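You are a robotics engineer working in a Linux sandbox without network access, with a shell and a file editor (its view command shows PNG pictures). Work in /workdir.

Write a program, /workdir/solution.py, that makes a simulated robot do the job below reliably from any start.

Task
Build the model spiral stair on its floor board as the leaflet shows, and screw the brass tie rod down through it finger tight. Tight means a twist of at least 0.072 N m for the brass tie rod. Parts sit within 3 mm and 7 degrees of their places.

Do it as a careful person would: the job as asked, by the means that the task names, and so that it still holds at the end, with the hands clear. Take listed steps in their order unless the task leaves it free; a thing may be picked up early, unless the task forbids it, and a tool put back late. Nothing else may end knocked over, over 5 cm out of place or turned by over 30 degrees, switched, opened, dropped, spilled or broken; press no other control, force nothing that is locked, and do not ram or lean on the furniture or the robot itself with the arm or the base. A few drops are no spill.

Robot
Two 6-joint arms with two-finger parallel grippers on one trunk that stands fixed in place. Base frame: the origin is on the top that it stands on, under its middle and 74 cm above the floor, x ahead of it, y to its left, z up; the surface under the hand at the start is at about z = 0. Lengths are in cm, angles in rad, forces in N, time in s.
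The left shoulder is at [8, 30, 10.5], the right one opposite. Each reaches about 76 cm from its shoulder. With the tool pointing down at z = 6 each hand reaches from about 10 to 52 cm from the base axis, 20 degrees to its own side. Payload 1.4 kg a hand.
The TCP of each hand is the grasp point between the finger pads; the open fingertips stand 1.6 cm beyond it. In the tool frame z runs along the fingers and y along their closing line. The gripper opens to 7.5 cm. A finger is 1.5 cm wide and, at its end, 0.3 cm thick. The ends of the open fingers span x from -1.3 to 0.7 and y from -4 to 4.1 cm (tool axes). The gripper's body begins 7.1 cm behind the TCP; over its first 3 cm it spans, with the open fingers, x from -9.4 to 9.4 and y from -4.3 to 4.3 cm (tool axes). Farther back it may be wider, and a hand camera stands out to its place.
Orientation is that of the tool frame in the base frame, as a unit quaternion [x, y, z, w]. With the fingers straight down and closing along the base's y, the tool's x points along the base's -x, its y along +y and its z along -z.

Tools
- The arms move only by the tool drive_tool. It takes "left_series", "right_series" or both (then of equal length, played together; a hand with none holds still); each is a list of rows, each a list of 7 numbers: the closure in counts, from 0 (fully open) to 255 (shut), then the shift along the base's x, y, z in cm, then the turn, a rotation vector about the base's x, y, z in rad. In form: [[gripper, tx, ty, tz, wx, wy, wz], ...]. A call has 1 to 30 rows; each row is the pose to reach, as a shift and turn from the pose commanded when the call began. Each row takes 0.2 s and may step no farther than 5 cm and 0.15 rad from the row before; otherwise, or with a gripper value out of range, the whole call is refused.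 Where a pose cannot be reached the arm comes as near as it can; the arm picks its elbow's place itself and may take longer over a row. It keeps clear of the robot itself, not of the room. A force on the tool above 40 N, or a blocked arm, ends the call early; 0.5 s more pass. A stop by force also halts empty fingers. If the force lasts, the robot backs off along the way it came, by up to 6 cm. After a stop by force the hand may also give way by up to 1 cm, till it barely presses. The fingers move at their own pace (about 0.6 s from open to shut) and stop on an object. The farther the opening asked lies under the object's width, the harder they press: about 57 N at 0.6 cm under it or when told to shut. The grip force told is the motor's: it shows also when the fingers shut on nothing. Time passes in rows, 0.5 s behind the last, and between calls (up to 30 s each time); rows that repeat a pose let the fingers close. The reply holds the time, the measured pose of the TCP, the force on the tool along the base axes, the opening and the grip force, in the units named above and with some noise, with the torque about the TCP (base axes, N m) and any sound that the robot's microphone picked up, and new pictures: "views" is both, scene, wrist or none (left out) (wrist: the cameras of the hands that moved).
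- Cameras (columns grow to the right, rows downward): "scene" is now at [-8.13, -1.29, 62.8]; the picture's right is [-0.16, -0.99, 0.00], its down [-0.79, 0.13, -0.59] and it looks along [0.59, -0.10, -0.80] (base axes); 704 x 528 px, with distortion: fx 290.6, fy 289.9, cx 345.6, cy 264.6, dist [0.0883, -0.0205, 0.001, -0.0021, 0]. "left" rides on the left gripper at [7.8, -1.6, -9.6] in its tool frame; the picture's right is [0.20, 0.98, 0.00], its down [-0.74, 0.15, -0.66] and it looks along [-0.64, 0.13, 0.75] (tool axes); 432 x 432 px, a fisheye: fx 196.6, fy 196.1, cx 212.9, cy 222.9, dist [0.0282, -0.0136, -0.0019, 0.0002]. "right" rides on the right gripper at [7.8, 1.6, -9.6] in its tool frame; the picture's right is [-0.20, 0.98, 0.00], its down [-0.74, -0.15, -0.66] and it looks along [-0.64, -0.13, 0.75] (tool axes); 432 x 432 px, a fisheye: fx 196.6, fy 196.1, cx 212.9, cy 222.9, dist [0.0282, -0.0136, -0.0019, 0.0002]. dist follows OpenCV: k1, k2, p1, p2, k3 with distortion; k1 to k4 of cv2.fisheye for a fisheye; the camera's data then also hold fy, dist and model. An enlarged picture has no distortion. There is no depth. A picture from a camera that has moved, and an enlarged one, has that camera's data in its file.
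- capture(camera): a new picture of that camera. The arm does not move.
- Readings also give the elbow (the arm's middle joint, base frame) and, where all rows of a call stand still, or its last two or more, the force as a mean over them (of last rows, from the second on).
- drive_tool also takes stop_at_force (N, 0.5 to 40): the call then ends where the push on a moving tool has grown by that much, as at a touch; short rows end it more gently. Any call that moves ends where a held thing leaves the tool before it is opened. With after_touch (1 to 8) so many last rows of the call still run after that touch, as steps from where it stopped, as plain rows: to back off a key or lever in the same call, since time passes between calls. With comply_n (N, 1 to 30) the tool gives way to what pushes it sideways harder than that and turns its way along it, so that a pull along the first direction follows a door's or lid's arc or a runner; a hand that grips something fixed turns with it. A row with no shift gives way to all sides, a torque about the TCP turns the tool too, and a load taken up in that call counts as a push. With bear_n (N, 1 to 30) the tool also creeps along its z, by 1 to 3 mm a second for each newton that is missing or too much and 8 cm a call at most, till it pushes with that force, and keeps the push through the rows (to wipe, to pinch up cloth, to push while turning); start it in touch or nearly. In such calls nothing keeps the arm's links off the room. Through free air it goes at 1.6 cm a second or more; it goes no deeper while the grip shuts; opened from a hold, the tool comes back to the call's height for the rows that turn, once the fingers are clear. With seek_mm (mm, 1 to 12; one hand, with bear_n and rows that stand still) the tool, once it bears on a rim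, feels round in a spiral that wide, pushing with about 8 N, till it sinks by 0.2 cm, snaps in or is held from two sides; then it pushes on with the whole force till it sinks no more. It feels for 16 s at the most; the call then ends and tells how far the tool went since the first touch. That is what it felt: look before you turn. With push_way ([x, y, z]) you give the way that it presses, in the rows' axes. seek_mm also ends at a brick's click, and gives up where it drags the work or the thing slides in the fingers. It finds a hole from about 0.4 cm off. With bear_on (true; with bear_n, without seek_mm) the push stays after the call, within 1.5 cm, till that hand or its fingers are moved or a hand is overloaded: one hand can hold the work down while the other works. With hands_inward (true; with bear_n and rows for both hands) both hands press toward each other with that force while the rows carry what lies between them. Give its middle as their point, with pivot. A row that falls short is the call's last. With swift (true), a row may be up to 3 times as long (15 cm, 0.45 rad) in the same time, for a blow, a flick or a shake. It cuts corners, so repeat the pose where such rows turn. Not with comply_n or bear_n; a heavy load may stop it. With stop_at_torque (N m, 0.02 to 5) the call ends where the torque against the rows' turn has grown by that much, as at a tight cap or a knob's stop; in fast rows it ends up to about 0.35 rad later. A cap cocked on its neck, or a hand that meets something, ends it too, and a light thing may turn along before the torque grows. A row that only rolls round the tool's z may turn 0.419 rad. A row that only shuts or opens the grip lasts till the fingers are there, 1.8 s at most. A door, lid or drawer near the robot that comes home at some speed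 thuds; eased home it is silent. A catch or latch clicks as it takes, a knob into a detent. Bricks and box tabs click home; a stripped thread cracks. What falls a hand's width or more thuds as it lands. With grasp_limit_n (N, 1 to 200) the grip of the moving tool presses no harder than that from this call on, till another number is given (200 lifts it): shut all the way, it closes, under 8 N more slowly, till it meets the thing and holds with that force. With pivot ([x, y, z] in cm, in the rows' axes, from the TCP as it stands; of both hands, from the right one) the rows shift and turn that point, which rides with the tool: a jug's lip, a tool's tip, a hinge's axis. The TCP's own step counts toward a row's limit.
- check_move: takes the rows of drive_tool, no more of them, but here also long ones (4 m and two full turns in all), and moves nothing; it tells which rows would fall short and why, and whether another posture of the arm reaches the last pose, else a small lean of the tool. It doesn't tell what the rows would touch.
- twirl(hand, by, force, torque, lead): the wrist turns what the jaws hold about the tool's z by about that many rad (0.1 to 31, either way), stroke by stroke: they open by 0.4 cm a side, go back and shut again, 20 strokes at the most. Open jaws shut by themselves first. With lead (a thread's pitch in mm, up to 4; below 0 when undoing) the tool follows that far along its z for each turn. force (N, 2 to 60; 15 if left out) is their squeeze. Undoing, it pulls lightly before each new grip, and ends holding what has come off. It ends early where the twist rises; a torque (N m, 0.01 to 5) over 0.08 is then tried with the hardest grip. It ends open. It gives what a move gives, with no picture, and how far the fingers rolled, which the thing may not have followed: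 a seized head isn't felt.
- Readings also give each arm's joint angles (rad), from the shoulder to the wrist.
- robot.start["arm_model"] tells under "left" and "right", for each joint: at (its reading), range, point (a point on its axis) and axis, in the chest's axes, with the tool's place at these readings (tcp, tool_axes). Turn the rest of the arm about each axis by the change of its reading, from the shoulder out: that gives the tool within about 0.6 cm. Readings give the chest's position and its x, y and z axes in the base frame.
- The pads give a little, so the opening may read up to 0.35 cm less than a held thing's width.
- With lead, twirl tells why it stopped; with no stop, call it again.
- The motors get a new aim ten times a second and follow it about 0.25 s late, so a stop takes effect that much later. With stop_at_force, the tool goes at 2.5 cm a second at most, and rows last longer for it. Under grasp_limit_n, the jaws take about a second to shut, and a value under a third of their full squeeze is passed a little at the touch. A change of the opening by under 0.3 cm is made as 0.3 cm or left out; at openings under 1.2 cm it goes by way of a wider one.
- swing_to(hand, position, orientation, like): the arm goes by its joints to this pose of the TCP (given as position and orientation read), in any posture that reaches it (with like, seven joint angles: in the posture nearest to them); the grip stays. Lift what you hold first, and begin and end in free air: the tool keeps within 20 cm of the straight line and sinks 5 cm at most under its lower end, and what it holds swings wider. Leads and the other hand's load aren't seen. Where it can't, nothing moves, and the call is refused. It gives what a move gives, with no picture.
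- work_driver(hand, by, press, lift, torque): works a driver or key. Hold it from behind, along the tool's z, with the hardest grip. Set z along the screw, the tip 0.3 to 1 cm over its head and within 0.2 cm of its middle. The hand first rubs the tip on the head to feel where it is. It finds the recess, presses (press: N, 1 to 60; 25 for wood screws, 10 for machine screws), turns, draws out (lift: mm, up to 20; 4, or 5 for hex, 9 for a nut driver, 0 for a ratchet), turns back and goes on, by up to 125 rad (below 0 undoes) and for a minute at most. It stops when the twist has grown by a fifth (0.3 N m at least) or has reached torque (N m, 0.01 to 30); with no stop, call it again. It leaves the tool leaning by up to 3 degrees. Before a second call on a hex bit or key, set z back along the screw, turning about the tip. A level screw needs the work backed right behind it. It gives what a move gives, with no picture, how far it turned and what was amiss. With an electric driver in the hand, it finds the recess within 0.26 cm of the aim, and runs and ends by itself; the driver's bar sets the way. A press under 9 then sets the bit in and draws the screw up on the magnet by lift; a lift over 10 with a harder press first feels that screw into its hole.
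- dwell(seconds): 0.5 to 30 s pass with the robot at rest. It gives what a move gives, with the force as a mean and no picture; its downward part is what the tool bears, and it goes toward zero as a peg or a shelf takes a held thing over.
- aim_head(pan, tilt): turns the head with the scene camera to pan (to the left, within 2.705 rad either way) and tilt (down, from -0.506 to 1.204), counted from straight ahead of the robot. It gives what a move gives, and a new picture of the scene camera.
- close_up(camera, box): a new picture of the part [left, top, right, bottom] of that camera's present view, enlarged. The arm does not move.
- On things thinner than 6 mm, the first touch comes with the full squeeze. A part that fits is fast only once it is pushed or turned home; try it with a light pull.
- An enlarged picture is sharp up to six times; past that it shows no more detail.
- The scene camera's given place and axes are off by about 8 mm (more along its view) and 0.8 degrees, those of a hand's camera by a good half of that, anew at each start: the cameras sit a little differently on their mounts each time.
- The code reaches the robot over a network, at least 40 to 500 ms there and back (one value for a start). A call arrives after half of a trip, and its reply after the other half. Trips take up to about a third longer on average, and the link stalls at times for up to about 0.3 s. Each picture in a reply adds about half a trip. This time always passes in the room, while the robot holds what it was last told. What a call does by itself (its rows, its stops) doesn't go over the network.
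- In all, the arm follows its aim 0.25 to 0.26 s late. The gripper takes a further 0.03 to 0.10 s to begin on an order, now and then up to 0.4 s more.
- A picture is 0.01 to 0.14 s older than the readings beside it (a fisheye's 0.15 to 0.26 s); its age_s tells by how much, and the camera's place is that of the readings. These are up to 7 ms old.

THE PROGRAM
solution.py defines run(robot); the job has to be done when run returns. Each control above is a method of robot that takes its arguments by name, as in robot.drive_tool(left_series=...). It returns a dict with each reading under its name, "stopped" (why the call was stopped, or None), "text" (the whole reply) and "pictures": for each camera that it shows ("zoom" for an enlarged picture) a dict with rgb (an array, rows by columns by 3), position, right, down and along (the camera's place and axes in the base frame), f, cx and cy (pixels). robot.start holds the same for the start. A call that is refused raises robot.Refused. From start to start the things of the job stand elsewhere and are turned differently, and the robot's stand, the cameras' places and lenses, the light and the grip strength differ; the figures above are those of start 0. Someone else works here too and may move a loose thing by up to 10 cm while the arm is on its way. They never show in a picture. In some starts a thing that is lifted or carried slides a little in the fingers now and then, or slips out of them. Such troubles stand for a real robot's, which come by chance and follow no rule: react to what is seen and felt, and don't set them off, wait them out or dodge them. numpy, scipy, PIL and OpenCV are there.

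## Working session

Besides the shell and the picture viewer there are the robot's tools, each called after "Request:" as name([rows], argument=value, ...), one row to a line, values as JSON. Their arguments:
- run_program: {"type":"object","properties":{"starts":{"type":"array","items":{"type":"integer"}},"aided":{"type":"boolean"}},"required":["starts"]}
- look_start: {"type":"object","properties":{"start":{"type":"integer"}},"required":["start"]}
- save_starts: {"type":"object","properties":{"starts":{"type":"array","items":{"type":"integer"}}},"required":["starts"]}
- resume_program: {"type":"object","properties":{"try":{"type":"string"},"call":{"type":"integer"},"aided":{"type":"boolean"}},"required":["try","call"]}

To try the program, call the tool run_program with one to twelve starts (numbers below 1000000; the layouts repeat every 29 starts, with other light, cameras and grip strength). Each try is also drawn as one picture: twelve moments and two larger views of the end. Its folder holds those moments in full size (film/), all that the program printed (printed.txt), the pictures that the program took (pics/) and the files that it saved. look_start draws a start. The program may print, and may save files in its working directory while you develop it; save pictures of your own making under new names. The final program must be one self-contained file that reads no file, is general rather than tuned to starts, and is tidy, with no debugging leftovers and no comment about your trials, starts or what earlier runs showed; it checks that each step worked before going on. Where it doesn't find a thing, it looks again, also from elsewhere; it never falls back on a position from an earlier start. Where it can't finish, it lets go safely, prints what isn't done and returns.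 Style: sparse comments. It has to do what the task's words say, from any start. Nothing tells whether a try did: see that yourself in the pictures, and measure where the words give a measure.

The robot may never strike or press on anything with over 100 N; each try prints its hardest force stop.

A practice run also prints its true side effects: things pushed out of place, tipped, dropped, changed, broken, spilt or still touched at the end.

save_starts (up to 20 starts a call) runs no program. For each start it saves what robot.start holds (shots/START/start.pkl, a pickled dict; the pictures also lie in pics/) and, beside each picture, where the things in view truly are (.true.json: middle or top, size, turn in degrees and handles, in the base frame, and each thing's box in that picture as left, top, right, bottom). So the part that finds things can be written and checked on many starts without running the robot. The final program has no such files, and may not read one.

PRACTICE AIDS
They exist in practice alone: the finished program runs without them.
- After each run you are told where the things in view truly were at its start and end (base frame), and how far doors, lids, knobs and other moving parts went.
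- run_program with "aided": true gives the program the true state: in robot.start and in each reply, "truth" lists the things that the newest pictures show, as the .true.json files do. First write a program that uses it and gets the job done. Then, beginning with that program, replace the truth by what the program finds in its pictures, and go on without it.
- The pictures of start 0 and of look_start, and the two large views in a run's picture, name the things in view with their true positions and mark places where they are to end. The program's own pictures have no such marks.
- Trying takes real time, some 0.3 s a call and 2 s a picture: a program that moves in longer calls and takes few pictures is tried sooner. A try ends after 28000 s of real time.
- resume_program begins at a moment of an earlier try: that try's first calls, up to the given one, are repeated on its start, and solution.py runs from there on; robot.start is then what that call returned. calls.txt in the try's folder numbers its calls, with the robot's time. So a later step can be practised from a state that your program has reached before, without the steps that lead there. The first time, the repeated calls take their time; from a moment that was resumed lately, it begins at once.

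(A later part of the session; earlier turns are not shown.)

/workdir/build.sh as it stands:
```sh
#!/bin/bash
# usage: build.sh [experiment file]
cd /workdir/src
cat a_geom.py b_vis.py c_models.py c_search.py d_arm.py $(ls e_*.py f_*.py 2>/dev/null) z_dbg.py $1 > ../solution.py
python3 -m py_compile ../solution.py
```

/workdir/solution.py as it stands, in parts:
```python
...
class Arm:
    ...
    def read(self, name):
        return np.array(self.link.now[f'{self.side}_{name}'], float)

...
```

```bash
cd /workdir; cat src/f_4rod.py
```

```text
# ---------------------------------------------------------------- the tie rod

YAWS = np.radians(np.arange(-180, 180, 10))
KNOB_BOX = block([-1.2, 1.2], [-1.2, 1.2], [ROD_SHAFT - 1.2, ROD_SHAFT + 2.4])
MOUTH_BOX = block([-1, 1], [-1, 1], [TOP, TOP + 1.5])
OVER = TOP + 1.6


def knob_grasp(yaw, tilt):
    """The tool's pose in the rod's frame with the knob between the finger pads."""
    R = tool_axes(yaw, tilt)
    return pose(R, (ROD_SHAFT + 0.8) * UP - R @ [-0.25, 0, 0.8])


class Threader(Stacker):
    def round_column(self, arm):
        """The room, but for the rod and the column that it goes into."""
        world = self.world
        room = world.room(arm, world.things(world.rod), alone=True)
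        room.balls = room.balls[np.linalg.norm(room.balls[:, :2] - world.board.T[:2, 3], axis=1) > 1.5]
        return room

    def threading(self, arm, grasps):
        """The effort of lowering the rod through the column with the best of these grasps, and its first and last yaw."""
        world, room = self.world, self.round_column(arm)
        axis = world.board.T[:3, 3]
        cost = np.array([effort(arm, room, [pose(None, axis + h * UP)], grasps) for h in np.linspace(OVER, ROD_REST, 9)])
        sightline = axis - world.whole.eye
        in_the_way = np.clip(0.9 - np.abs(wrap(YAWS - math.atan2(sightline[1], sightline[0]))), 0, 1)
        plans = []
        for i, j in itertools.product(np.flatnonzero(np.isfinite(cost[0])), np.flatnonzero(np.isfinite(cost[-1]))):
            way = cost[np.arange(9), np.round(np.interp(np.arange(9), [1, 6], [i, j])).astype(int)]
            plans.append((way.max() + way.mean() + 15 * in_the_way[i] + 0.1 * abs(i - j), tuple(YAWS[[i, j]])))
        return min(plans, default=(np.inf, None))

    def plan_rod(self):
        """The arm and the grasp with which to take the rod."""
        world, plans = self.world, []
        foot = pose(None, world.rod.T[:3, 3])
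        for arm, tilt in itertools.product(self.arms, (0.9, 1.0, 1.1, 1.2)):
            grasps = np.array([knob_grasp(yaw, tilt) for yaw in YAWS])
            room = world.room(arm, world.things(world.rod), alone=True)
            take = np.maximum(effort(arm, room, [raised(foot, h) for h in (0, 3, 7)], grasps),
                              effort(arm, room, [foot], grasps @ pose(None, -5 * UP)))
            plans.append((take.min() + self.threading(arm, grasps)[0] + 10 * tilt, arm, grasps[take.argmin()]))
        cost, arm, grasp = min(plans, key=lambda p: p[0])
        DBG.say('rod plan', cost, arm.side, 'tilt', math.acos(-grasp[2, 2]), 'yaw', np.degrees(math.atan2(grasp[1, 2], grasp[0, 2])))  #D
        if np.isinf(cost):
            raise Halted('the tie rod is out of reach')
        return arm, grasp

    def rod_views(self, arm, L):
        return [arm.look(), arm.look(apply(L, KNOB_BOX))]

    def take_rod(self):
        """Draws the rod out of its stand, unless that has been moved."""
        world = self.world
        if world.rod is None:
            raise Halted('the tie rod is not to be seen')
        arm, grasp = self.plan_rod()
        self.acquaint(arm)
        self.move(arm, pose(None, world.rod.T[:3, 3]) @ grasp @ pose(None, -5 * UP))
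        view, tool, centre = arm.look(), arm.tool, world.stand.T[:2, 3]
        found = detect([RACK], view.moved(tool), [(arm.body()[0], tool)], centre - 12, centre + 12, 3)
        if not found:
            raise Halted('the tie rod is gone')
        rack = inv(tool) @ found[0].T
        rack = fit(RACK.solids, rack, [view], [arm.body()], 0.5)[0]
        moved = found[0].distance(world.stand) > 2.5
        world.stand.T = upright(tool @ rack) if moved else pose(rz(heading(tool @ rack)), world.stand.T[:3, 3])
        world.rod.T = pose(None, world.stand.T[:3, 3] + ROD_FOOT * UP)
        DBG.say('rack', between(tool @ rack, world.stand.T) * U, found[0].quality)  #D
        DBG.draw('rack', [view], [(RACK.solids, rack)], [arm.body()])  #D
        arm.anchor(rack, world.stand.T)
        if moved:
            return
        L = inv(arm.tool) @ world.rod.T
        others = [arm.body(), (STAND.solids, rack)]
        views = self.rod_views(arm, L)
        L, share, _ = fit_rod(L, views, others, 0.6)
        DBG.say('rod', between(arm.tool @ L, world.rod.T) * U, share)  #D
        DBG.draw('rod', views, [(ROD.solids, L)], others)  #D
        rod = arm.tool @ L
        rod[:3, :3] = onto(UP, rod[:3, 2])
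        arm.line(rod @ grasp, 1.2)
        arm.settle(rod @ grasp, near=(0.07, 0.07, 0.08), angle=0.02)
        L = inv(arm.tool) @ rod
        arm.grip(0, 20)
        DBG.say('gripped rod', arm.gap, arm.read('gripper_force'))  #D
        if not 1.1 < arm.gap < 1.9:
            raise Halted('the grasp missed the knob')
        world.held, world.rod = Hold(arm, world.rod, L), None
        arm.line(raised(arm.tool, 7), 0.8)

    def rod_in_hand(self):
        """The held rod's pose in the tool's frame, with its heading that of the hand."""
        hold = self.world.held
        arm = hold.arm
        views = self.rod_views(arm, hold.L) + [arm.look(apply(hold.L, block([-1, 1], [-1, 1], [-1, 1.5])))]
        L, share, _ = fit_rod(hold.L, views, [arm.body()], 0.6)
        DBG.say('rod held', between(hold.L, L) * U, share, arm.gap)  #D
        DBG.draw('rodheld', views, [(ROD.solids, L)], [arm.body()])  #D
        DBG.keep('rodheld', views, L=L, gap=arm.gap)  #D
        if share < 0.55 or arm.gap < 1.1:
            raise Halted('the tie rod is not in the fingers as it should be')
        hold.L = L @ pose(rz(math.atan2(L[2, 1], L[2, 0])))
        return hold.L

    def mouth(self, B, views, others):
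        """The top of the loose column, with the board's axes, near the board's pose B."""
        stair, n = self.world.stair_model(), len(LANDING.solids)
        rest = stair[:-n] + stair[2 - n:], B
        top = fit(LANDING.solids[:2], B @ self.world.stack[-1], views, others + [rest], 0.15, sigma=[0.05] * 3 + [1e-4] * 3)[0]
        return pose(B[:3, :3], apply(top, RISE * UP))

    def sight_rod(self, arm, L, reach=0.5, correct=True):
        """The held rod and the column's mouth, both in the tool's frame."""
        world = self.world
        stair, B = world.stair_model(), inv(arm.tool) @ world.board.T
        views = self.rod_views(arm, L)
        B = fit(stair, B, views[:1], [arm.body(), (ROD.solids, L)], reach)[0]
        views.append(arm.look(apply(B, MOUTH_BOX), 1.0))
        L, held, _ = fit_rod(L, views, [arm.body(), (stair, B)], 0.3)
        others = [arm.body(), (ROD.solids, L)]
        B, share, _ = fit(stair, B, views, others, 0.25)
        M = self.mouth(B, views, others)
        DBG.say('sight rod', show(inv(M) @ L), 'mouth', (inv(B) @ M)[:3, 3], 'knob', apply(L, [0, 0, ROD_SHAFT + 0.55]), held, share, 'innov', between(arm.tool @ M, raised(world.board.T, TOP)) * U, 'F', arm.read('contact_force'))  #D
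        DBG.draw('sightrod', views, [(ROD.solids, L), (stair, B)], [arm.body()])  #D
        DBG.keep('sightrod', views, L=L, B=B, M=M, gap=arm.gap)  #D
        if min(held, share) < 0.5 or arm.gap < 1.1:
            raise Halted('the tie rod or the column is not to be seen')
        if correct:
            arm.anchor(B, world.board.T)
        return L, M

    def watch(self, guess, reach=0.5):
        """The scene camera's picture of the column's top and the landing's pose in it; None if it isn't seen."""
        world = self.world
        view, hiding = world.scene(apply(guess, HUB_BOX)), world.arm_bodies()
        below = inv(world.stack[-1])
        model = LANDING.solids + [s for T in world.stack[-3:-1] for s in placed(TREAD.solids, below @ T)]
        T = fit(model, guess, [view], hiding, reach, sigma=(1, 1, 0.01, 0.05, 0.05, 0.05))[0]
        T, share, agree = fit(model, T, [view], hiding, 0.15, sigma=(1, 1, 0.01, 0.05, 0.05, 0.05))
        DBG.say('   watch', show(T), share, agree)  #D
        DBG.draw('watch', [view], [(model, T)], hiding)  #D
        return (view, T) if share > 0.6 and agree > 150 else None

    def second_sight(self, arm, L, M, top):
        """The held rod, turned about its knob to where both cameras agree that the tip is; None if they don't."""
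        rod, seen = inv(M) @ L, self.watch(top)
        if seen is None:
            return None
        view, top = seen
        B, hiding = top @ inv(self.world.stack[-1]), self.world.arm_bodies()[:-1]
        N = self.mouth(B, [view], hiding + [(ROD.solids, raised(B, TOP) @ rod)])
        tip, eye = rod[:3, 3], apply(inv(N), view.eye)
        others, fits = hiding + [(self.world.stair_model(), B)], []
        for aside in np.outer([0, -0.3, 0.3, -0.6, 0.6], unit(np.cross(UP, eye))):
            fits.append(fit_rod(N @ pose(None, aside) @ rod, [view], others, 0.5, sigma=(1, 1, 1, 0.02, 0.02, 0.02)))
            if fits[-1][1] > 0.85:
                break
        far, share, _ = max(fits, key=lambda f: f[2])
        other = (inv(N) @ far)[:3, 3]
        ray, across = unit(other - eye), unit(np.cross(UP, apply(inv(M), arm.camera.eye)))
        hidden = np.isfinite(cast(hiding, view.eye, unit(N[:3, 3] - view.eye)[None])[0][0])
        DBG.say('   second sight', other, share, hidden, len(fits))  #D
        DBG.draw('far', [view], [(ROD.solids, far)], hiding)  #D
        DBG.keep('far', [view], T=far, N=N, guess=N @ rod)  #D
        if share < 0.6 or hidden or np.linalg.norm(np.cross(ray, other - tip)) > 1.0:
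            return None
        hand = np.outer(across, across) / 0.05 ** 2 + np.diag(1 / np.square([0.5, 0.5, 0.12]))
        scene = (np.eye(3) - np.outer(ray, ray)) / 0.04 ** 2
        tip = np.linalg.solve(hand + scene, hand @ tip + scene @ other)
        return M @ pose(onto(rod[:3, 2], apply(rod, ROD_SHAFT * UP) - tip) @ rod[:3, :3], tip)

    def enter(self, yaw, top):
        """Pecks at the column's mouth till the tip is in it."""
        hold = self.world.held
        arm = hold.arm
        for attempt in range(8):
            aside = self.rng.normal(size=3) * [1, 1, 0] * 0.04 * max(attempt - 1, 0)
            for _ in range(7):
                near, M = self.sight_rod(arm, hold.L)
                both = self.second_sight(arm, near, M, top)
                hold.L = L = near if both is None else both
                mouth, drift = (arm.tool @ M)[:3, 3] + aside, arm.dip(L)[1][:3]
                tip = (arm.tool @ L)[:3, 3] - mouth
                miss = np.linalg.norm(tip + tip[2] * drift)
                DBG.say('   tip', tip, 'miss', miss)  #D
                if miss < 0.1 and tip[2] < 0.7:
                    break
                if tip[2] < 0.15:
                    arm.lower(L, tip[2] - 0.5)
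                goal = pose(rz(yaw), mouth - (0.4 if miss < 0.4 else 0.9) * drift)
                arm.settle(goal, L, (0.05, 0.05, 0.13), (0.03, 0.03, 0.2), 4)
            else:
                continue
            for _ in range(3):
                left = (arm.tool @ L)[2, 3] - mouth[2] + 0.6
                if left > 0.15:
                    arm.lower(L, min(left, 0.5))
            now, M = self.sight_rod(arm, L, correct=False)
            depth = -(inv(M) @ now)[2, 3]
            if depth > 0.3:
                return
            arm.lower(L, -0.5 - max(depth, 0))
        raise Halted('the tie rod will not go into the column')

    def thread(self, yaws, rest):
        """Lowers the rod through the loose column, steering so that its top stays where it stood."""
        world, top, steer, stalls = self.world, rest, np.zeros(6), 0
        hold, arm = world.held, world.held.arm
        mouth, to_mouth = raised(pose(None, world.board.T[:3, 3]), TOP), pose(None, RISE * UP)
        aim = (arm.tool @ hold.L)[2, 3]
        for _ in range(25):
            L, along = hold.L, pose(None, (TOP - aim) * UP)
            goal = nudge(mouth, steer) @ pose(rz(np.interp(aim, [ROD_REST + 4.2, TOP - 0.6], yaws[::-1])))
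            arm.line(goal @ inv(L @ along), 0.6)
            arm.settle(goal, L @ along, (0.13, 0.13, 0.5), (0.02, 0.02, 0.2), 3)
            views = self.rod_views(arm, L)
            now, share, _ = fit_rod(L, views, [arm.body(), (world.stair_model(), inv(arm.tool) @ world.board.T)], 0.3)
            slip = apply(inv(L) @ now, ROD_SHAFT * UP) - ROD_SHAFT * UP
            if share > 0.5 and abs(slip[2]) > 0.15:
                hold.L = L @ pose(None, slip[2] * UP)
            height = (arm.tool @ hold.L)[2, 3]
            seen, lean = self.watch(top, 0.8), np.zeros(6)
            if seen:
                top = seen[1]
                lean = between(rest @ to_mouth, top @ to_mouth) * [1, 1, 0, 1, 1, 0]
            DBG.say('thread', aim, height, 'lean', lean * U, 'steer', steer * U, 'slip', slip, share, 'F', arm.read('contact_force'))  #D
            steer -= lean * ([0.7] * 3 + [0.5 * (height < TOP - 3)] * 3)
            stalls += height > aim + 0.8
            if stalls > 3 or arm.gap < 1.1:
                break
            if np.linalg.norm(lean[:2]) < 0.35:
                if height < ROD_REST + 0.6:
                    arm.lower(hold.L, max(height - ROD_REST, 0.05))
                    return
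                aim = max(ROD_REST + 0.2, min(aim, height) - (1.5 if height > TOP - 2 else 2.5))
        raise Halted('the tie rod sticks in the column')

    def insert_rod(self):
        world = self.world
        arm, L = world.held.arm, self.rod_in_hand()
        cost, yaws = self.threading(arm, np.array([pose(rz(yaw)) @ inv(L) for yaw in YAWS]))
        DBG.say('threading', cost, yaws and np.degrees(yaws))  #D
        if np.isinf(cost):
            raise Halted('the column is out of reach')
        top = world.board.T @ world.stack[-1]
        if self.watch(top, 0.8) is None:
            raise Halted('the column is not where it was')
        arm.lean, arm.offset = arm.at_stair
        self.move(arm, pose(rz(yaws[0]), world.board.T[:3, 3] + (OVER + 0.5) * UP) @ inv(L))
        world.held.L = self.sight_rod(arm, self.rod_in_hand(), 1.5)[0]
        seen = self.watch(top, 0.8)
        if seen is None:
            raise Halted('the column is not where it was')
        save_state(self, 'over')  #D
        self.enter(yaws[0], seen[1])
        try:
            self.thread(yaws, seen[1])
        finally:
            arm.grip(OPEN)
            world.held, world.rod = None, Thing(ROD, pose(None, world.board.T[:3, 3] + ROD_REST * UP))
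            self.link.call('dwell', seconds=1.5)
        arm.line(arm.tool @ pose(None, -4 * UP), 0.8)
```

```bash
cd /workdir; cat src/f_5screw.py src/f_6job.py src/z_dbg.py src/x_full.py
```

```text
# ---------------------------------------------------------------- screwing the rod down

PITCH, TIGHT = 0.07, 0.13


def turning_grasp(yaw, tilt):
    """As knob_grasp, but with the fingertips above the knob's underside, clear of the column."""
    R = tool_axes(yaw, tilt)
    return pose(R, polar(-0.2, yaw, ROD_SHAFT + 0.37) - R @ [0.4, 0, 1.6])


class Crank:
    """One hand's way round the knob, with the arm's errors as polynomials of the yaw."""

    def __init__(self, arm, world, tilt, yaw):
        self.arm, self.world, self.tilt, self.yaw = arm, world, tilt, yaw
        self.errors = None

    def grasp(self, yaw):
        return self.world.rod.T @ turning_grasp(yaw, self.tilt)

    def correct(self, yaw):
        if self.errors is not None:
            error = np.polyval(self.errors, yaw)
            self.arm.offset, self.arm.lean = error[:3], rot(error[3:])

    def swing(self, goal, press=0.0, **options):
        arm, qs = self.arm, []
        for yaw in np.linspace(self.yaw, goal, 2 + int(abs(goal - self.yaw) / 0.09))[1:]:
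            self.correct(yaw)
            qs.append(arm.solve(raised(self.grasp(yaw), -press)))
        if not arm.chain.spare(np.array(qs)).min() > -0.02:
            raise Halted('the knob is out of reach')
        try:
            arm.follow(qs, **options)
        finally:
            self.yaw = heading(arm.tool @ inv(turning_grasp(0, self.tilt)))
            self.correct(self.yaw)

    def stroke(self, goal, press):
        """Turns the gripped knob; tells whether the twist ended that."""
        try:
            self.swing(goal, press, stop_at_torque=TIGHT)
        except Halted as stop:
            if 'torque' in str(stop):
                return True
            if 'left the tool' not in str(stop):
                raise
        return False


class Screwer(Threader):
    def plan_turn(self):
        """Arm, tilt and the widest run of yaws, clockwise, through which the hand can turn the knob."""
        plans = []
        stages = [pose(None, self.world.board.T[:3, 3] + (TOP - ROD_SHAFT + h) * UP) for h in (0, 1.0)]
        for arm, tilt in itertools.product(self.arms, (0.3, 0.4, 0.45, 0.5, 0.6, 0.7)):
            cost = effort(arm, self.round_column(arm), stages, np.array([turning_grasp(yaw, tilt) for yaw in YAWS]))
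            for i, j in itertools.combinations(range(len(YAWS)), 2):
                if j - i > 2:
                    plans.append((cost[i:j + 1].max() + 6 * tilt - min(j - i, 10), arm, tilt, YAWS[[j, i]]))
        cost, *plan = min(plans, key=lambda p: p[0])
        DBG.say('turn plan', cost, plan[0].side, plan[1], np.degrees(plan[2]))  #D
        if np.isinf(cost):
            raise Halted('the knob is out of reach')
        return plan

    def sight_knob(self, arm, reach=0.5):
        """Corrects the arm by the knob; gives the gap between the knob and the column."""
        world, planned = self.world, self.world.board.T
        stair, rod = world.stair_model(), inv(world.board.T) @ world.rod.T
        views = [arm.look()]
        B = self.fit_stair(arm, views, [arm.body(), (ROD.solids, inv(arm.tool) @ world.rod.T)], reach)[0]
        if world.board.T is not planned:
            raise Halted('the board has been moved')
        views.append(arm.look(apply(B @ rod, KNOB_BOX), 1.3))
        B, share, _ = fit(stair, B, views, [arm.body(), (ROD.solids, B @ rod)], 0.25)
        local, others = [v.moved(inv(B)) for v in views], [(arm.body()[0], inv(B)), (stair, np.eye(4))]
        rod, own, _ = fit_rod(rod, local, others, reach * 0.6, sigma=(0.002, 0.002, 1, 1e-4, 1e-4, 1e-4))
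        knob = apply(rod, ROD_SHAFT * UP)
        DBG.say('sight knob', knob - TOP * UP, 'in hand', apply(B @ rod, [0, 0, ROD_SHAFT + 0.55]), share, own, 'innov', between(arm.tool @ raised(B, 0) @ pose(None, TOP * UP), raised(world.board.T, TOP)) * U)  #D
        DBG.draw('knob', views, [(ROD.solids, B @ rod), (stair, B)], [arm.body()])  #D
        DBG.keep('knob', views, L=B @ rod, B=B, gap=arm.gap)  #D
        if share < 0.45 or own < 0.4:
            raise Halted('the knob is not to be seen')
        arm.anchor(B @ pose(None, knob * [1, 1, 0]), world.board.T)
        return knob[2] - TOP

    def screw(self):
        """Turns the knob in strokes till it lies on the column and twice running stops the hand by its twist."""
        world = self.world
        arm, tilt, (first, last) = self.plan_turn()
        crank = Crank(arm, world, tilt, (first + last) / 2)

        def believe(gap):
            world.rod.T = pose(None, world.board.T[:3, 3] + (TOP - ROD_SHAFT + max(gap, 0)) * UP)
            return gap

        self.acquaint(arm)
        arm.lean, arm.offset = arm.at_stair
        self.move(arm, crank.grasp(crank.yaw) @ pose(None, -4 * UP))
        believe(self.sight_knob(arm, 1.5))
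        arm.line(crank.grasp(crank.yaw), 1.2)
        self.sight_knob(arm)
        yaws, errors, gaps = np.linspace(first, last, 4), [], []
        for yaw in yaws:
            crank.swing(yaw)
            gaps.append(self.sight_knob(arm))
            errors.append(np.r_[arm.offset, rotvec(arm.lean)])
        crank.errors = np.polyfit(yaws, errors, 2)
        start = gap = believe(gaps[0])
        save_state(self, 'crank')  #D
        stops, turned, look = 0, 0.0, False
        while turned < 16 * 2 * np.pi:
            crank.swing(first)
            look = look or gap < 0.2 or self.rng.random() < 0.3
            if look:
                offset = arm.offset
                gap = believe(0.5 * gap + 0.5 * self.sight_knob(arm))
                crank.errors[-1, :3] += 0.6 * (arm.offset - offset)
                crank.correct(first)
            arm.settle(crank.grasp(first), near=(0.15, 0.15, 0.11), angle=0.035, rounds=3)
            arm.grip(0, 20 if gap > 0.2 else 40)
            press = min(0.1 + 0.01 * turned, 0.3) if gap > start - 0.12 and gap > 0.3 else 0
            stopped = 1.25 < arm.gap < 1.65 and crank.stroke(last, press)
            angle = first - crank.yaw
            DBG.say('STROKE', round(np.degrees(angle)), 'gap', gap, 'grip', arm.gap, arm.read('gripper_force'), 'stopped', stopped, 'M', arm.read('wrist_torque'), DBG.true('brass tie rod'), DBG.true('stair landing')[-1:], DBG.true('stair floor board'))  #D
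            arm.grip(2.5, 20)
            stops = stops + 1 if stopped and (angle < 0.7 or not stops) else 0
            if stops >= 2 and gap < 0.17:
                arm.line(arm.tool @ pose(None, -4 * UP), 1.2)
                return
            if stops > 4:
                raise Halted('the tie rod binds before it is down')
            gap = believe(gap - PITCH * angle / (2 * np.pi))
            turned, look = turned + max(angle, 1.0), angle < first - last - 0.2
        raise Halted('the tie rod does not come tight')
# ---------------------------------------------------------------- the whole job

class Builder(Screwer):
    SETBACKS = 12

    def __init__(self, robot):
        super().__init__(robot)
        self.troubles = (Halted, robot.Refused)
        self.tight = False

    def advance(self):
        world, hold = self.world, self.world.held
        if hold is None:
            if len(world.stack) <= TREADS:
                self.step()
            elif not world.threaded:
                self.take_rod()
            else:
                self.screw()
                self.tight = True
        elif hold.kind is ROD:
            self.insert_rod()
        elif hold.kind is kind_at(len(world.stack)) and hold.failures < 2:
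            self.in_hand() if hold.failures else None
            self.place()
        else:
            self.set_down(hold.thing.T)

    def recover(self):
        """Opens empty fingers and draws both hands clear."""
        world = self.world
        if world.held:
            world.held.failures += 1
            if world.held.arm.gap < 1.1:
                world.held = None
        for arm in self.arms:
            if world.load(arm) is None and abs(arm.gap - OPEN) > 0.3:
                arm.grip(OPEN)
            self.back_off(arm)

    def work(self):
        self.wake()
        for setback in range(self.SETBACKS):
            try:
                if setback:
                    self.recover()
                self.survey()
                for _ in range(80):
                    self.advance()
                    DBG.check(self)  #D
                    if self.tight:
                        return None
                trouble = 'it goes on for too long'
            except self.troubles as error:
                trouble = str(error)
                DBG.say('SETBACK', trouble, DBG.where())  #D
                DBG.setback(self, trouble)  #D
        return trouble

    def withdraw(self):
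        for action in [self.recover] + [functools.partial(self.park, arm) for arm in self.arms]:
            with contextlib.suppress(*self.troubles):
                action()


def run(robot):
    builder = Builder(robot)
    trouble = builder.work()
    builder.withdraw()
    if trouble:
        world = builder.world
        print(f'Not done ({trouble}): {len(world.stack)} of {TREADS + 1} parts are stacked, and the tie rod is',
              'not tight.' if world.threaded else 'not in the column.')
import pickle, time, os
np.set_printoptions(precision=2, suppress=True, linewidth=220)
class Dbg:
    def __init__(self):
        self.log = []; self.n = 0; self.k = 0; self.t = 0; self.level = 2; self.data = []; self.truth = None; self.quiet = False; self.out = None; self.setbacks = []; self.patience = 99
    def call(self, name, args, reply):
        self.n += 1; self.t = reply.get('t', self.t)
        if reply.get('truth'): self.truth = reply['truth']
        self.log.append((name, args, {k: v for k, v in reply.items() if k not in ('pictures', 'truth')}))
        if reply.get('stopped'): self.say('STOPPED', reply['stopped'])
        txt = reply.get('text', '')
        for line in txt.split('\n'):
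            if any(w in line.lower() for w in ('sound', 'heard', 'thud', 'click', 'crack', 'short', 'slip', 'slid')): self.say('TEXT', line[:200])
    def say(self, *a, level=1):
        if level <= self.level:
            if self.out is None: self.out = open('log.txt', 'w', buffering=1)
            print(f'[{self.n} {self.t:.0f}s]', *[round(float(x), 3) if isinstance(x, (float, np.floating)) else x for x in a], file=self.out)
    def draw(self, tag, views, bodies, hidden=()):
        if self.quiet: return
        ims = []
        for view in views:
            k = 1.5 if view.w < 500 else 1
            im = cv2.resize(np.clip(np.ascontiguousarray(view.rgb[:, :, ::-1]) * 1.15, 0, 255).astype(np.uint8), None, fx=k, fy=k, interpolation=cv2.INTER_CUBIC)
            for i, (S, T) in enumerate(bodies):
                c = contour(S, T, view, [b for j, b in enumerate(bodies) if j != i] + list(hidden), 5.0)
                if not c: continue
                uv = view.project(apply(T, c['local']))
                off, st = find_edges(view, uv, c['normal'], c['step'], 3)
                for u, o, s in zip(uv, off, st):
                    cv2.circle(im, tuple(np.round(((u + 0.5) * k - 0.5) * 16).astype(int)), 16, (0, 255, 0) if abs(o) < 1.3 and s > 7 else (255, 0, 255), -1, cv2.LINE_AA, 4)
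            ims.append(im)
        H = max(i.shape[0] for i in ims)
        cv2.imwrite(f'd{self.n:04d}_{tag}.jpg', np.hstack([np.pad(i, ((0, H - i.shape[0]), (0, 0), (0, 0))) for i in ims]), [cv2.IMWRITE_JPEG_QUALITY, 88])
    def keep(self, tag, views, **info):
        vs = []
        for v in views:
            v = copy.copy(v); v.rgb = cv2.imencode('.png', np.clip(v.rgb, 0, 255).round().astype(np.uint8))[1]; vs.append(v.__dict__)
        self.data.append((tag, self.n, vs, info))
    def true(self, name):
        return [v for t in self.truth or [] if t['name'] == name for v in (*np.round(t.get('centre'), 2).tolist(), t.get('yaw'))]
    def where(self):
        import traceback, sys
        return ' < '.join(f'{f.name}:{f.lineno}' for f in traceback.extract_tb(sys.exc_info()[2])[::-1])
    def check(self, b):
        if not b.world.held: save_state(b, f'{self.n:04d}')
    def setback(self, b, trouble):
        self.setbacks.append(trouble[:50]); save_state(b, f'{self.n:04d}')
        if len(self.setbacks) >= self.patience: raise KeyboardInterrupt
    def save(self):
        pickle.dump((self.log, self.data), open('data.pkl', 'wb'))
DBG = Dbg()
def show(T): return np.r_[T[:3, 3], np.degrees([heading(T), math.atan2(T[0, 2], T[2, 2]), math.atan2(T[1, 2], T[2, 2])])]
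U = np.array([10, 10, 10, 57.3, 57.3, 57.3])
class Resumed:
    def __init__(self, robot, start):
        self.r = robot
        first = pickle.load(open(f'/workdir/shots/{start}/start.pkl', 'rb'))
        self.start = {**first, **robot.start, 'pictures': first['pictures']}
    def __getattr__(self, name): return getattr(self.r, name)
def save_state(b, tag):
    w = b.world
    th = lambda t: t and (t.kind.name, t.T)
    arms = [{k: ({**v.__dict__, 'rgb': None} if k == 'camera' and v else v) for k, v in a.__dict__.items() if k not in ('link', 'chain')} for a in b.arms]
    pickle.dump(dict(arms=arms, things={k: th(getattr(w, k)) for k in ('board', 'rod', 'stand', 'leaflet')}, parts=[th(p) for p in w.parts], held=w.held and (w.held.arm.side, th(w.held.thing), w.held.L), whole=w.whole and {**w.whole.__dict__, 'rgb': None}, rest={k: getattr(w, k) for k in ('stack', 'back', 'unseen', 'scene_fix')}), open(f'state_{tag}.pkl', 'wb'))
    DBG.say('STATE', tag, level=2)
def load_state(b, path):
    d = pickle.load(open(path, 'rb')); w = b.world
    kinds = {k.name: k for k in (TREAD, LANDING, BOARD, ROD, STAND, LEAFLET)}
    for a, s in zip(b.arms, d['arms']):
        a.__dict__.update(s); v = View.__new__(View); v.__dict__.update(s['camera']); a.camera = v
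    for k, t in d['things'].items(): setattr(w, k, t and Thing(kinds[t[0]], t[1]))
    w.parts = [Thing(kinds[t[0]], t[1]) for t in d['parts']]
    w.__dict__.update(d['rest'])
    if d.get('held'):
        side, t, L = d['held']; w.held = Hold(b.arms[side == 'right'], Thing(kinds[t[0]], t[1]), L)
    if d.get('whole'):
        w.whole = View.__new__(View); w.whole.__dict__.update(d['whole'])
def guarded(robot, action, b=None):
    t0 = time.time()
    b = b or Builder(robot)
    try:
        action(b)
    except BaseException as e:
        import traceback
        DBG.say(traceback.format_exc()); print('ERR', repr(e))
    finally:
        DBG.save()
        print('real', round(time.time() - t0), 'cpu', round(time.process_time()), 'stack', len(b.world.stack), 'tight', b.tight, DBG.setbacks)
def run(robot):
    DBG.patience = 4
    def action(b):
        print(b.work()); b.withdraw()
    guarded(robot, action)
```

```bash
cd /workdir; cat > dev/undef.py <<'EOF'
import ast, sys, builtins, symtable
src = open(sys.argv[1]).read()
top = symtable.symtable(src, 'x', 'exec')
glob = {s.get_name() for s in top.get_symbols() if s.is_assigned() or s.is_imported() or s.is_namespace()} | set(dir(builtins))
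used = set()
def walk(t):
    for s in t.get_symbols():
        if s.is_global() and s.is_referenced():
            used.add(s.get_name())
            if s.get_name() not in glob: print('undefined', s.get_name(), 'in', t.get_name(), t.get_lineno())
        if t.get_type() == 'function' and s.is_local() and s.is_assigned() and not s.is_referenced() and s.get_name() != '_' and not s.is_parameter():
            if not any(s.get_name() in [x.get_name() for x in c.get_symbols() if x.is_free()] for c in t.get_children()):
                print('unused local', s.get_name(), 'in', t.get_name(), t.get_lineno())
    for c in t.get_children(): walk(c)
walk(top)
used |= {s.get_name() for s in top.get_symbols() if s.is_referenced()}
print('unused globals', sorted(glob - used - set(dir(builtins))))
tree = ast.parse(src)
defined = set(); attrs = {}
for n in ast.walk(tree):
    if isinstance(n, ast.FunctionDef): defined.add(n.name)
    if isinstance(n, ast.Attribute):
        if isinstance(n.ctx, ast.Store): defined.add(n.attr)
        else: attrs.setdefault(n.attr, []).append(n)
    if isinstance(n, ast.ClassDef):
        for b in n.body:
            if isinstance(b, ast.Assign):
                for t in ast.walk(b.targets[0]):
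                    if isinstance(t, ast.Name): defined.add(t.id)
own = ('self', 'world', 'arm', 'hold', 'crank', 'room', 'part', 'kind', 'view', 'builder')
for a, ns in attrs.items():
    for n in ns:
        if isinstance(n.value, ast.Name) and n.value.id in own and a not in defined: print('unknown attr', n.value.id, a, n.lineno)
meths = [f.name for c in ast.walk(tree) if isinstance(c, ast.ClassDef) for f in c.body if isinstance(f, ast.FunctionDef)]
print('unused methods', [m for m in meths if m not in attrs and not m.startswith('__')])
EOF
./build.sh x_full.py; python3 dev/undef.py solution.py; nproc; free -g; ls runs shots
```

```text
unused local middle in fit 330
unused local arc in plate 395
unused local tip in gripper_model 432
unused local middle in gripper_model 432
unused local root in gripper_model 432
unused local carrier in gripper_model 432
unused local shown in evidence 487
unused local origin in send 739
unused local whole in follow 758
unused local at in path 770
unused local d in line 783
unused local score in pick_out 1138
unused local x in wake 1278
unused local y in wake 1278
unused local stages in lifting 1411
unused local room in threading 1678
unused local below in watch 1791
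unused local i in draw 2149
unused local H in draw 2149
unused globals ['Grasps', 'Resumed', 'load_state', 'os', 'run', 'slant']
unused methods []
2
               total        used        free      shared  buff/cache   available
Mem:               3           0           3           0           0           3
Swap:              0           0           0
runs:
001_start0
003_start0
004_start0
005_start0
006_start0
007_start0
008_start0
008_start1
008_start10
008_start11
008_start2
008_start3
008_start4
008_start5
008_start6
008_start7
008_start8
008_start9
009_start0
010_start0
011_start0
012_start0
013_start0
014_start0
015_start0
016_start0
017_start0
018_start0

shots:
0
1
10
11
2
3
4
5
6
7
8
9
```

Request:
run_program(starts=[1,3], aided=true)

```text
start 1: the program ran to its end; ended at 678 s after 542 calls; force stops 0; side effects: stair tread3 is still touched; stair tread6 is still touched; stair tread8 is still touched; picture: runs/019_start1/film.png
truly, at the start (base frame, cm): stair floor board middle [34.3, 4.5, 3.2], turned -96.0 degrees; stair tread middle [15.9, 17.3, 3.3], turned -27.0 degrees; stair tread middle [44.2, 33.5, 3.3], turned 93.0 degrees; stair tread middle [20.5, 27.8, 3.3], turned -159.0 degrees; stair tread middle [42.5, 22.4, 3.3], turned -67.0 degrees; stair tread middle [18.5, 3.6, 3.3], turned -156.0 degrees; stair tread middle [32.8, 25.0, 3.3], turned 71.0 degrees; stair tread middle [15.8, -9.5, 3.3], turned -126.0 degrees; stair tread middle [22.4, 46.3, 3.3], turned 158.0 degrees; stair landing middle [40.4, -12.4, 3.4], turned -91.0 degrees; brass tie rod middle [25.4, 39.1, 9.6], turned 90.0 degrees; red doll t-shirt middle [35.8, -37.8, 2.0], its own corners (two of the hem, then the upper outer ends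) [[31.4, -35.7, 0.1], [34.6, -36.1, 0.2], [29.6, -34.8, 0.3], [38.9, -43.2, 0.1]], the middle of its top edge [36.6, -30.9, 0.2], 28% lying open; leaflet middle [62.4, 14.0, 13.3], turned -90.0 degrees; fire log pack middle [35.0, 55.0, 0.9], turned -82.0 degrees; brick panel pack middle [24.5, 55.0, 0.8], turned -10.0 degrees; brown card box right lid wing middle [32.5, 65.9, 0.2], turned to 0.0 degrees (shut 90.0, open 0.0)
truly, at the end (base frame, cm): stair floor board middle [33.8, 4.1, 3.2], turned -94.0 degrees; stair tread middle [31.6, 4.3, 7.1], turned 147.0 degrees; stair tread middle [38.6, 1.1, 5.3], turned 147.0 degrees; stair tread middle [33.0, 7.0, 7.7], turned 146.0 degrees; stair tread middle [31.2, 0.0, 8.5], turned -159.0 degrees; stair tread middle [40.6, 4.1, 5.4], turned -8.0 degrees; stair tread middle [31.0, 2.0, 7.9], turned 175.0 degrees; stair tread middle [39.1, 2.7, 5.6], turned 167.0 degrees; stair tread middle [37.0, 0.3, 4.4], turned 148.0 degrees; stair tread middle [24.1, 46.8, 3.3], turned 161.0 degrees; stair landing middle [40.4, -12.4, 3.4], turned -91.0 degrees; brass tie rod middle [25.4, 39.1, 9.6], turned 90.0 degrees; leaflet middle [62.4, 14.0, 13.3], turned -90.0 degrees; red doll t-shirt middle [35.8, -37.8, 2.0], its own corners (two of the hem, then the upper outer ends) [[31.4, -35.7, 0.1], [34.6, -36.1, 0.2], [29.6, -34.8, 0.3], [38.9, -43.2, 0.1]], the middle of its top edge [36.6, -30.9, 0.2], 28% lying open; folded red doll t-shirt middle [34.5, -73.0, 3.0], turned -89.0 degrees; folded red doll t-shirt middle [35.3, -72.7, 1.0], turned -91.0 degrees
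truly, parts that move: brown card box right lid wing turns from 90 (shut) to 0 (open) degrees: 0 at the start, 0 to 0 on the way, 0 at the end; brown card box right back ear turns from 90 (shut) to 0 (open) degrees: 0 at the start, 0 to 0 on the way, 0 at the end; brown card box right side turns from 90 (shut) to 0 (open) degrees: -0 at the start, -0 to -0 on the way, -0 at the end
ERR KeyboardInterrupt()
real 1251 cpu 70 stack 0 tight False ['the tread does not sit', 'the tread or its seat is not to be seen', 'the tread or its seat is not to be seen', 'the tread or its seat is not to be seen']

start 3: the program ran to its end; ended at 1317 s after 787 calls; force stops 0; side effects: none; picture: runs/019_start3/film.png
truly, at the start (base frame, cm): stair floor board middle [35.0, -8.5, 3.2], turned -89.0 degrees; stair tread middle [7.5, -4.2, 3.3], turned 90.0 degrees; stair tread middle [17.8, 1.3, 3.3], turned -120.0 degrees; stair tread middle [15.7, 15.0, 3.3], turned -158.0 degrees; stair tread middle [10.9, -15.5, 3.3], turned 161.0 degrees; stair tread middle [31.1, -27.6, 3.3], turned -91.0 degrees; stair tread middle [36.0, -37.9, 3.3], turned -97.0 degrees; stair tread middle [38.7, -22.4, 3.3], turned 14.0 degrees; stair tread middle [48.2, 5.7, 3.3], turned 105.0 degrees; stair tread middle [39.7, 10.1, 3.3], turned -65.0 degrees; stair landing middle [49.4, -27.6, 3.4], turned -117.0 degrees; brass tie rod middle [25.4, 19.1, 9.6], turned 90.0 degrees; fire log pack middle [35.0, 35.0, 0.9], turned -82.0 degrees; brick panel pack middle [24.5, 35.0, 0.8], turned -10.0 degrees; brown card box right lid wing middle [32.5, 45.9, 0.2], turned to 0.0 degrees (shut 90.0, open 0.0); brown card box right back ear middle [23.8, 44.8, 0.2], turned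 to 0.0 degrees (shut 90.0, open 0.0)
truly, at the end (base frame, cm): stair floor board middle [34.9, -8.7, 3.2], turned -88.0 degrees; stair tread middle [37.5, -8.7, 17.0], turned 0.0 degrees; stair tread middle [33.7, -11.0, 11.0], turned -118.0 degrees; stair tread middle [32.7, -10.0, 9.5], turned -148.0 degrees; stair tread middle [32.6, -7.4, 6.5], turned 152.0 degrees; stair tread middle [35.0, -11.3, 12.5], turned -89.0 degrees; stair tread middle [37.2, -7.4, 18.5], turned 29.0 degrees; stair tread middle [37.2, -9.9, 15.5], turned -29.0 degrees; stair tread middle [32.3, -8.8, 8.0], turned -178.0 degrees; stair tread middle [36.2, -10.9, 14.0], turned -59.0 degrees; stair landing middle [34.7, -5.4, 20.0], turned 58.0 degrees; brass tie rod middle [34.9, -8.7, 11.3], turned 65.0 degrees; brown card box back wall middle [23.8, 55.0, 0.2], turned to -0.0 degrees (shut 90.0, open 0.0); brown card box middle [14.8, 55.0, 0.2], turned -90.0 degrees; red doll t-shirt middle [35.8, -57.8, 2.0], its own corners (two of the hem, then the upper outer ends) [[31.4, -55.7, 0.1], [34.6, -56.1, 0.2], [29.6, -54.8, 0.3], [38.9, -63.2, 0.1]], the middle of its top edge [36.6, -50.9, 0.2], 28% lying open; brown card box right back ear middle [23.8, 44.8, 0.2], turned to 0.0 degrees (shut 90.0, open 0.0)
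truly, parts that move: brown card box right lid wing turns from 90 (shut) to 0 (open) degrees: 0 at the start, 0 to 0 on the way, 0 at the end; brown card box right back ear turns from 90 (shut) to 0 (open) degrees: 0 at the start, 0 to 0 on the way, 0 at the end; brown card box back wall turns from 90 (shut) to 0 (open) degrees: -0 at the start, -0 to -0 on the way, -0 at the end; brown card box lid turns from 90 (shut) to 0 (open) degrees: -0 at the start, -0 to -0 on the way, -0 at the end
None
real 2827 cpu 113 stack 10 tight True ['the tread will not go onto its seat', 'stopped in row 9 (right hand): the held thing left', 'the column is not where it was']
```

```bash
cd /workdir; grep -v -E "settle|pulse|detect|STATE|lower " runs/019_start1/log.txt | cut -c1-230 | tail -n 110
```

```text
[330 414s]    top [ 0.88  1.77 -0.11 -0.82  0.11 -0.02] 0.823
[330 414s] sight: part in seat [-0.08 -0.    0.49  0.44  0.85 -0.13] 0.81 0.788 innov [ 0.42 -0.06 -0.23 -0.09  0.04 -0.04] F [ 1.5 -0.8  1.1]
[333 415s]    top [ 0.35  1.28  0.21 -0.67 -0.05 -0.04] 0.825
[333 415s] sight: part in seat [-0.22  0.26  0.2  -0.16  0.56  0.22] 0.801 0.796 innov [-0.42  0.1   0.28  0.04 -0.06  0.08] F [ 1.9 -1.8  2.4]
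[333 415s] SEATED 6 -0.163
[334 418s] plan [(7, 2, 9.0), (8, 1, 5.2), (9, 0, 30.0)]
[334 418s] CHOSE left tread [ 25.4   43.28   0.   157.8    0.     0.  ] grasp yaw -36.0 tilt 0.28 False
[334 418s] route left 2 [[28.0, 45.0, 19.0], [26.0, 43.0, 10.0]]
[337 427s] glance innovation [14.26  5.6  -1.2   0.58 -1.2   0.13] 1 1
[340 429s] near [-0.62  1.31 -0.24 -0.09 -0.78  0.31] 0.892
[345 437s] gripped 1.92 27.0 [-1.64  5.17  0.44  2.33 -1.6  -0.31]
[348 439s] in hand [-0.1   3.32 -0.27 -0.58  0.31  3.47] 0.722 1.9
[348 439s] route left 2 [[28.0, 46.0, 16.0], [34.0, 4.0, 19.0]]
[352 449s]    top [ 0.65  0.04 -0.6  -0.6   0.09 -0.16] 0.758
[352 449s] sight: part in seat [ 2.37 13.2  26.69 -0.34 -0.83 -2.78] 0.771 0.708 innov [ 1.6   8.97 -0.94  1.95 -0.58  0.11] F [ 3.1 -1.5  0.8]
[361 460s]    top [-0.05  0.04 -0.13 -0.61  0.01 -0.1 ] 0.777
[361 460s] sight: part in seat [ 5.92  0.66  5.08 -0.52  0.55 -1.64] 0.759 0.769 innov [0.6  1.79 0.04 0.49 0.54 0.22] F [ 3.4 -2.2  2.6]
[369 470s]    top [ 0.08 -0.01  0.03 -0.5   0.01 -0.06] 0.797
[369 470s] sight: part in seat [-0.86  1.85  8.28  1.26 -2.74  2.2 ] 0.813 0.727 innov [-0.41 -0.36  1.06  0.08  0.1  -0.01] F [ 3.1 -2.3  2.6]
[376 478s]    top [-0.08  0.24 -0.04 -0.63 -0.   -0.13] 0.807
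[376 478s] sight: part in seat [ 0.76  0.75  8.26 -0.2  -1.49  1.17] 0.723 0.778 innov [-0.66 -0.13 -0.77 -0.36  0.01 -0.21] F [ 2.1 -1.5  2.5]
[383 486s]    top [-0.01  0.29 -0.26 -0.81  0.01 -0.16] 0.851
[383 486s] sight: part in seat [ 0.81 -0.14  6.26  0.14 -1.03  0.71] 0.798 0.776 innov [ 0.46  0.1  -0.16  0.16  0.01  0.11] F [ 3.1 -2.8  3.9]
[388 492s]    top [-0.16 -0.29 -0.13 -1.7  -0.01 -0.4 ] 0.442
[388 492s] sight: part in seat [10.25 -6.38  7.14  0.63 -5.24  3.25] 0.696 0.444 innov [ 0.14 -0.4   0.42 -1.19 -1.41 -0.05] F [ 2.7 -2.   4.1]
[388 492s] SETBACK the tread or its seat is not to be seen sight:1582 < place:1617 < advance:2083 < work:2107
[391 500s] route left 1 [[23.0, 52.0, 25.0]]
[394 505s] floor board [34.67  2.56  0.11 -6.43  0.34  0.89] 1.577
[395 505s] stack level 7 [ 1.11  1.99 -0.   -0.01  0.   -0.27] 0.089 31
[396 505s] stack level 6 [ 1.34  2.02 -0.   -0.11  0.1  -1.58] 0.772 274
[397 505s] rod in its stand [26.32 37.2  -0.24 89.09 -0.82  0.98] 1.638
[403 505s] parts [('l', 39.0, -12.0, -91.0), ('t', 45.0, 29.0, 92.0)]
[405 505s] in hand [ 3.65 -0.09 -2.29 -0.2   0.06  0.26] 0.852 1.9
[405 505s] route left 1 [[34.0, 5.0, 19.0]]
[408 514s]    top [ 0.58  0.18 -0.25 -1.71  0.09 -0.05] 0.833
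[408 514s] sight: part in seat [ 1.43 14.57 27.15  0.17  0.24 -0.35] 0.847 0.862 innov [-1.51  0.79  0.39 -0.15  0.38  0.29] F [ 1.5 -1.2  1.8]
[416 524s]    top [-0.16  0.08 -0.25 -1.29  0.01  0.05] 0.758
[416 524s] sight: part in seat [ 3.13 -1.42  5.7  -0.48 -0.49 -0.35] 0.81 0.754 innov [ 1.23  0.74 -0.33  0.76  0.18  0.03] F [ 0.8 -0.7  0.7]
[419 526s]    top [-0.07  0.02 -0.36 -1.16  0.02 -0.06] 0.808
[419 526s] sight: part in seat [ 2.01  0.13  6.8  -0.7   0.59 -2.09] 0.783 0.793 innov [-0.2  -0.56 -0.01 -0.03  0.12 -0.04] F [ 1.  -0.2 -0.1]
[426 534s]    top [-0.08  0.11 -0.25 -1.18  0.02 -0.08] 0.799
[426 534s] sight: part in seat [-0.94  0.62  7.33  0.93 -2.74  1.77] 0.838 0.799 innov [-0.05  0.56  0.41 -0.05  0.03 -0.13] F [ 1.7 -1.4  1.6]
[433 542s]    top [-0.21  0.06 -0.54 -1.21  0.01 -0.1 ] 0.833
[433 542s] sight: part in seat [ 0.05  0.88  6.84  0.13 -1.47  0.37] 0.849 0.815 innov [ 0.03 -0.17  0.02 -0.24 -0.13  0.11] F [ 2.  -2.2  0.8]
[438 547s]    top [ 0.03 -0.08  0.06 -2.41 -0.03 -0.51] 0.33
[438 547s] sight: part in seat [ 17.99 -10.18   6.03   1.41  -4.46   3.  ] 0.647 0.362 innov [-1.03 -0.74  0.57 -0.53  0.41  0.08] F [ 3.4 -2.4  5. ]
[438 547s] SETBACK the tread or its seat is not to be seen sight:1582 < place:1617 < advance:2083 < work:2107
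[441 556s] route left 1 [[23.0, 52.0, 25.0]]
[447 561s] floor board [34.73  2.57 -0.08 -6.42  0.18  0.74] 1.517
[448 561s] stack level 7 [-4.07 -0.76 -0.   -0.01  0.    3.41] 0.141 51
[449 561s] stack level 6 [-0.76 -1.24 -0.    0.   -0.   -0.48] 0.19 67
[450 561s] stack level 5 [ 2.29 -0.52  0.   -0.    0.   -1.41] 0.241 88
[451 561s] stack level 4 [ 1.08 -1.33  0.    0.   -0.    1.84] 0.144 39
[452 561s] stack level 3 [ 0.59  1.01 -0.    0.01  0.    1.44] 0.195 50
[453 561s] stack level 2 [ 4.04 -2.71  0.    0.02 -0.01  1.45] 0.346 84
[454 561s] stack level 1 [-3.58 -1.85  0.   -0.01 -0.01  1.49] 0.288 62
[455 561s] stack level 0 [ 2.69 -0.05 -0.    0.01  0.    1.71] 0.242 68
[456 561s] rod in its stand [26.31 37.2  -0.15 88.95 -0.82  0.96] 1.655
[462 561s] parts [('l', 39.0, -12.0, -91.0), ('t', 45.0, 29.0, 92.0)]
[462 561s] route left 1 [[26.0, 42.0, 10.0]]
[465 571s] in hand [ 3.4   3.11 -1.26 -0.15  0.21  0.39] 0.734 1.9
[470 580s] glance innovation [-1.88  2.17 -1.56  1.29 -1.16 -2.94] 1 1
[470 580s] plan [(0, 1, 3.9), (6, 2, 9.0), (9, 0, 30.0)]
[470 580s] CHOSE left tread [44.96 28.85  0.   92.3   0.    0.  ] grasp yaw -156.0 tilt 0.42 False
[470 580s] route left 2 [[31.0, 47.0, 16.0], [45.0, 29.0, 10.0]]
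[473 590s] glance innovation [7.39 8.46 1.15 1.91 0.13 3.08] 1 1
[476 593s] near [-0.34  2.3  -1.13  0.21  0.48  0.02] 0.884
[481 600s] gripped 1.9 27.4 [ 1.87  2.68 -1.   -0.11  1.03  0.54]
[484 603s] in hand [ 2.22  1.31 -0.83 -0.02  0.02 -0.26] 0.894 1.9
[484 603s] route left 2 [[35.0, 13.0, 13.0], [33.0, 1.0, 11.0]]
[487 608s] sight: part in seat [-1.58  2.23 61.78 -1.06 -1.92  2.39] 0.793 0.586 innov [ 3.99 -2.44  0.23 -0.77 -0.23  0.03] F [1.4 1.1 1.5]
[496 620s] sight: part in seat [-6.45 -3.03 57.78 -1.57 -6.63 -5.11] 0.711 0.519 innov [-0.96 -0.88  2.03 -0.58 -0.11 -0.31] F [-4.9  4.7 18.6]
[504 631s] sight: part in seat [-22.56 -11.9   36.37   4.21   7.42   3.22] 0.778 0.598 innov [-0.2  -0.3  -0.97 -0.21 -0.02  0.74] F [0.8 2.  5. ]
[512 641s] sight: part in seat [-24.97 -14.    32.82   3.18   7.18   2.21] 0.712 0.591 innov [ 0.07 -0.13 -0.08  0.06 -0.08 -0.06] F [2.5 1.3 2.9]
[520 651s] sight: part in seat [-23.05 -12.09  33.78   3.27   7.49   1.83] 0.757 0.6 innov [-0.01  0.39 -0.08 -0.01  0.06  0.08] F [2.4 0.4 4.2]
[528 661s] sight: part in seat [-23.65 -12.37  33.25   3.34   7.25   1.79] 0.746 0.589 innov [ 0.27 -0.46  0.14 -0.02 -0.03 -0.05] F [2.  2.1 3.4]
[533 666s] sight: part in seat [-29.77 -29.52  23.22   7.28   7.26   7.02] 0.792 0.517 innov [-1.77 -0.54 -1.01 -0.07  0.24 -0.23] F [-1.9  3.   0.6]
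[542 678s] sight: part in seat [  0.57 -15.09  15.47   0.21   2.72   4.18] 0.633 0.395 innov [-1.54  2.9   1.98  0.43 -0.26 -1.75] F [0.5 0.2 0.7]
[542 678s] SETBACK the tread or its seat is not to be seen sight:1582 < place:1607 < advance:2083 < work:2107
[542 678s] Traceback (most recent call last):
  File "solution.py", line 2107, in work
    self.advance()
    ~~~~~~~~~~~~^^
  File "solution.py", line 2083, in advance
    self.place()
    ~~~~~~~~~~^^
  File "solution.py", line 1607, in place
    L, S = self.sight(arm, kind, L)
           ~~~~~~~~~~^^^^^^^^^^^^^^
  File "solution.py", line 1582, in sight
    raise Halted(f'the {kind.name} or its seat is not to be seen')
<run_path>.Halted: the tread or its seat is not to be seen

During handling of the above exception, another exception occurred:

Traceback (most recent call last):
  File "solution.py", line 2213, in guarded
    action(b)
    ~~~~~~^^^
  File "solution.py", line 2223, in action
    print(b.work()); b.withdraw()
          ~~~~~~^^
  File "solution.py", line 2115, in work
    DBG.setback(self, trouble)  #D
    ~~~~~~~~~~~^^^^^^^^^^^^^^^
  File "solution.py", line 2179, in setback
    if len(self.setbacks) >= self.patience: raise KeyboardInterrupt
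                                            ^^^^^^^^^^^^^^^^^^^^^^^
KeyboardInterrupt
```

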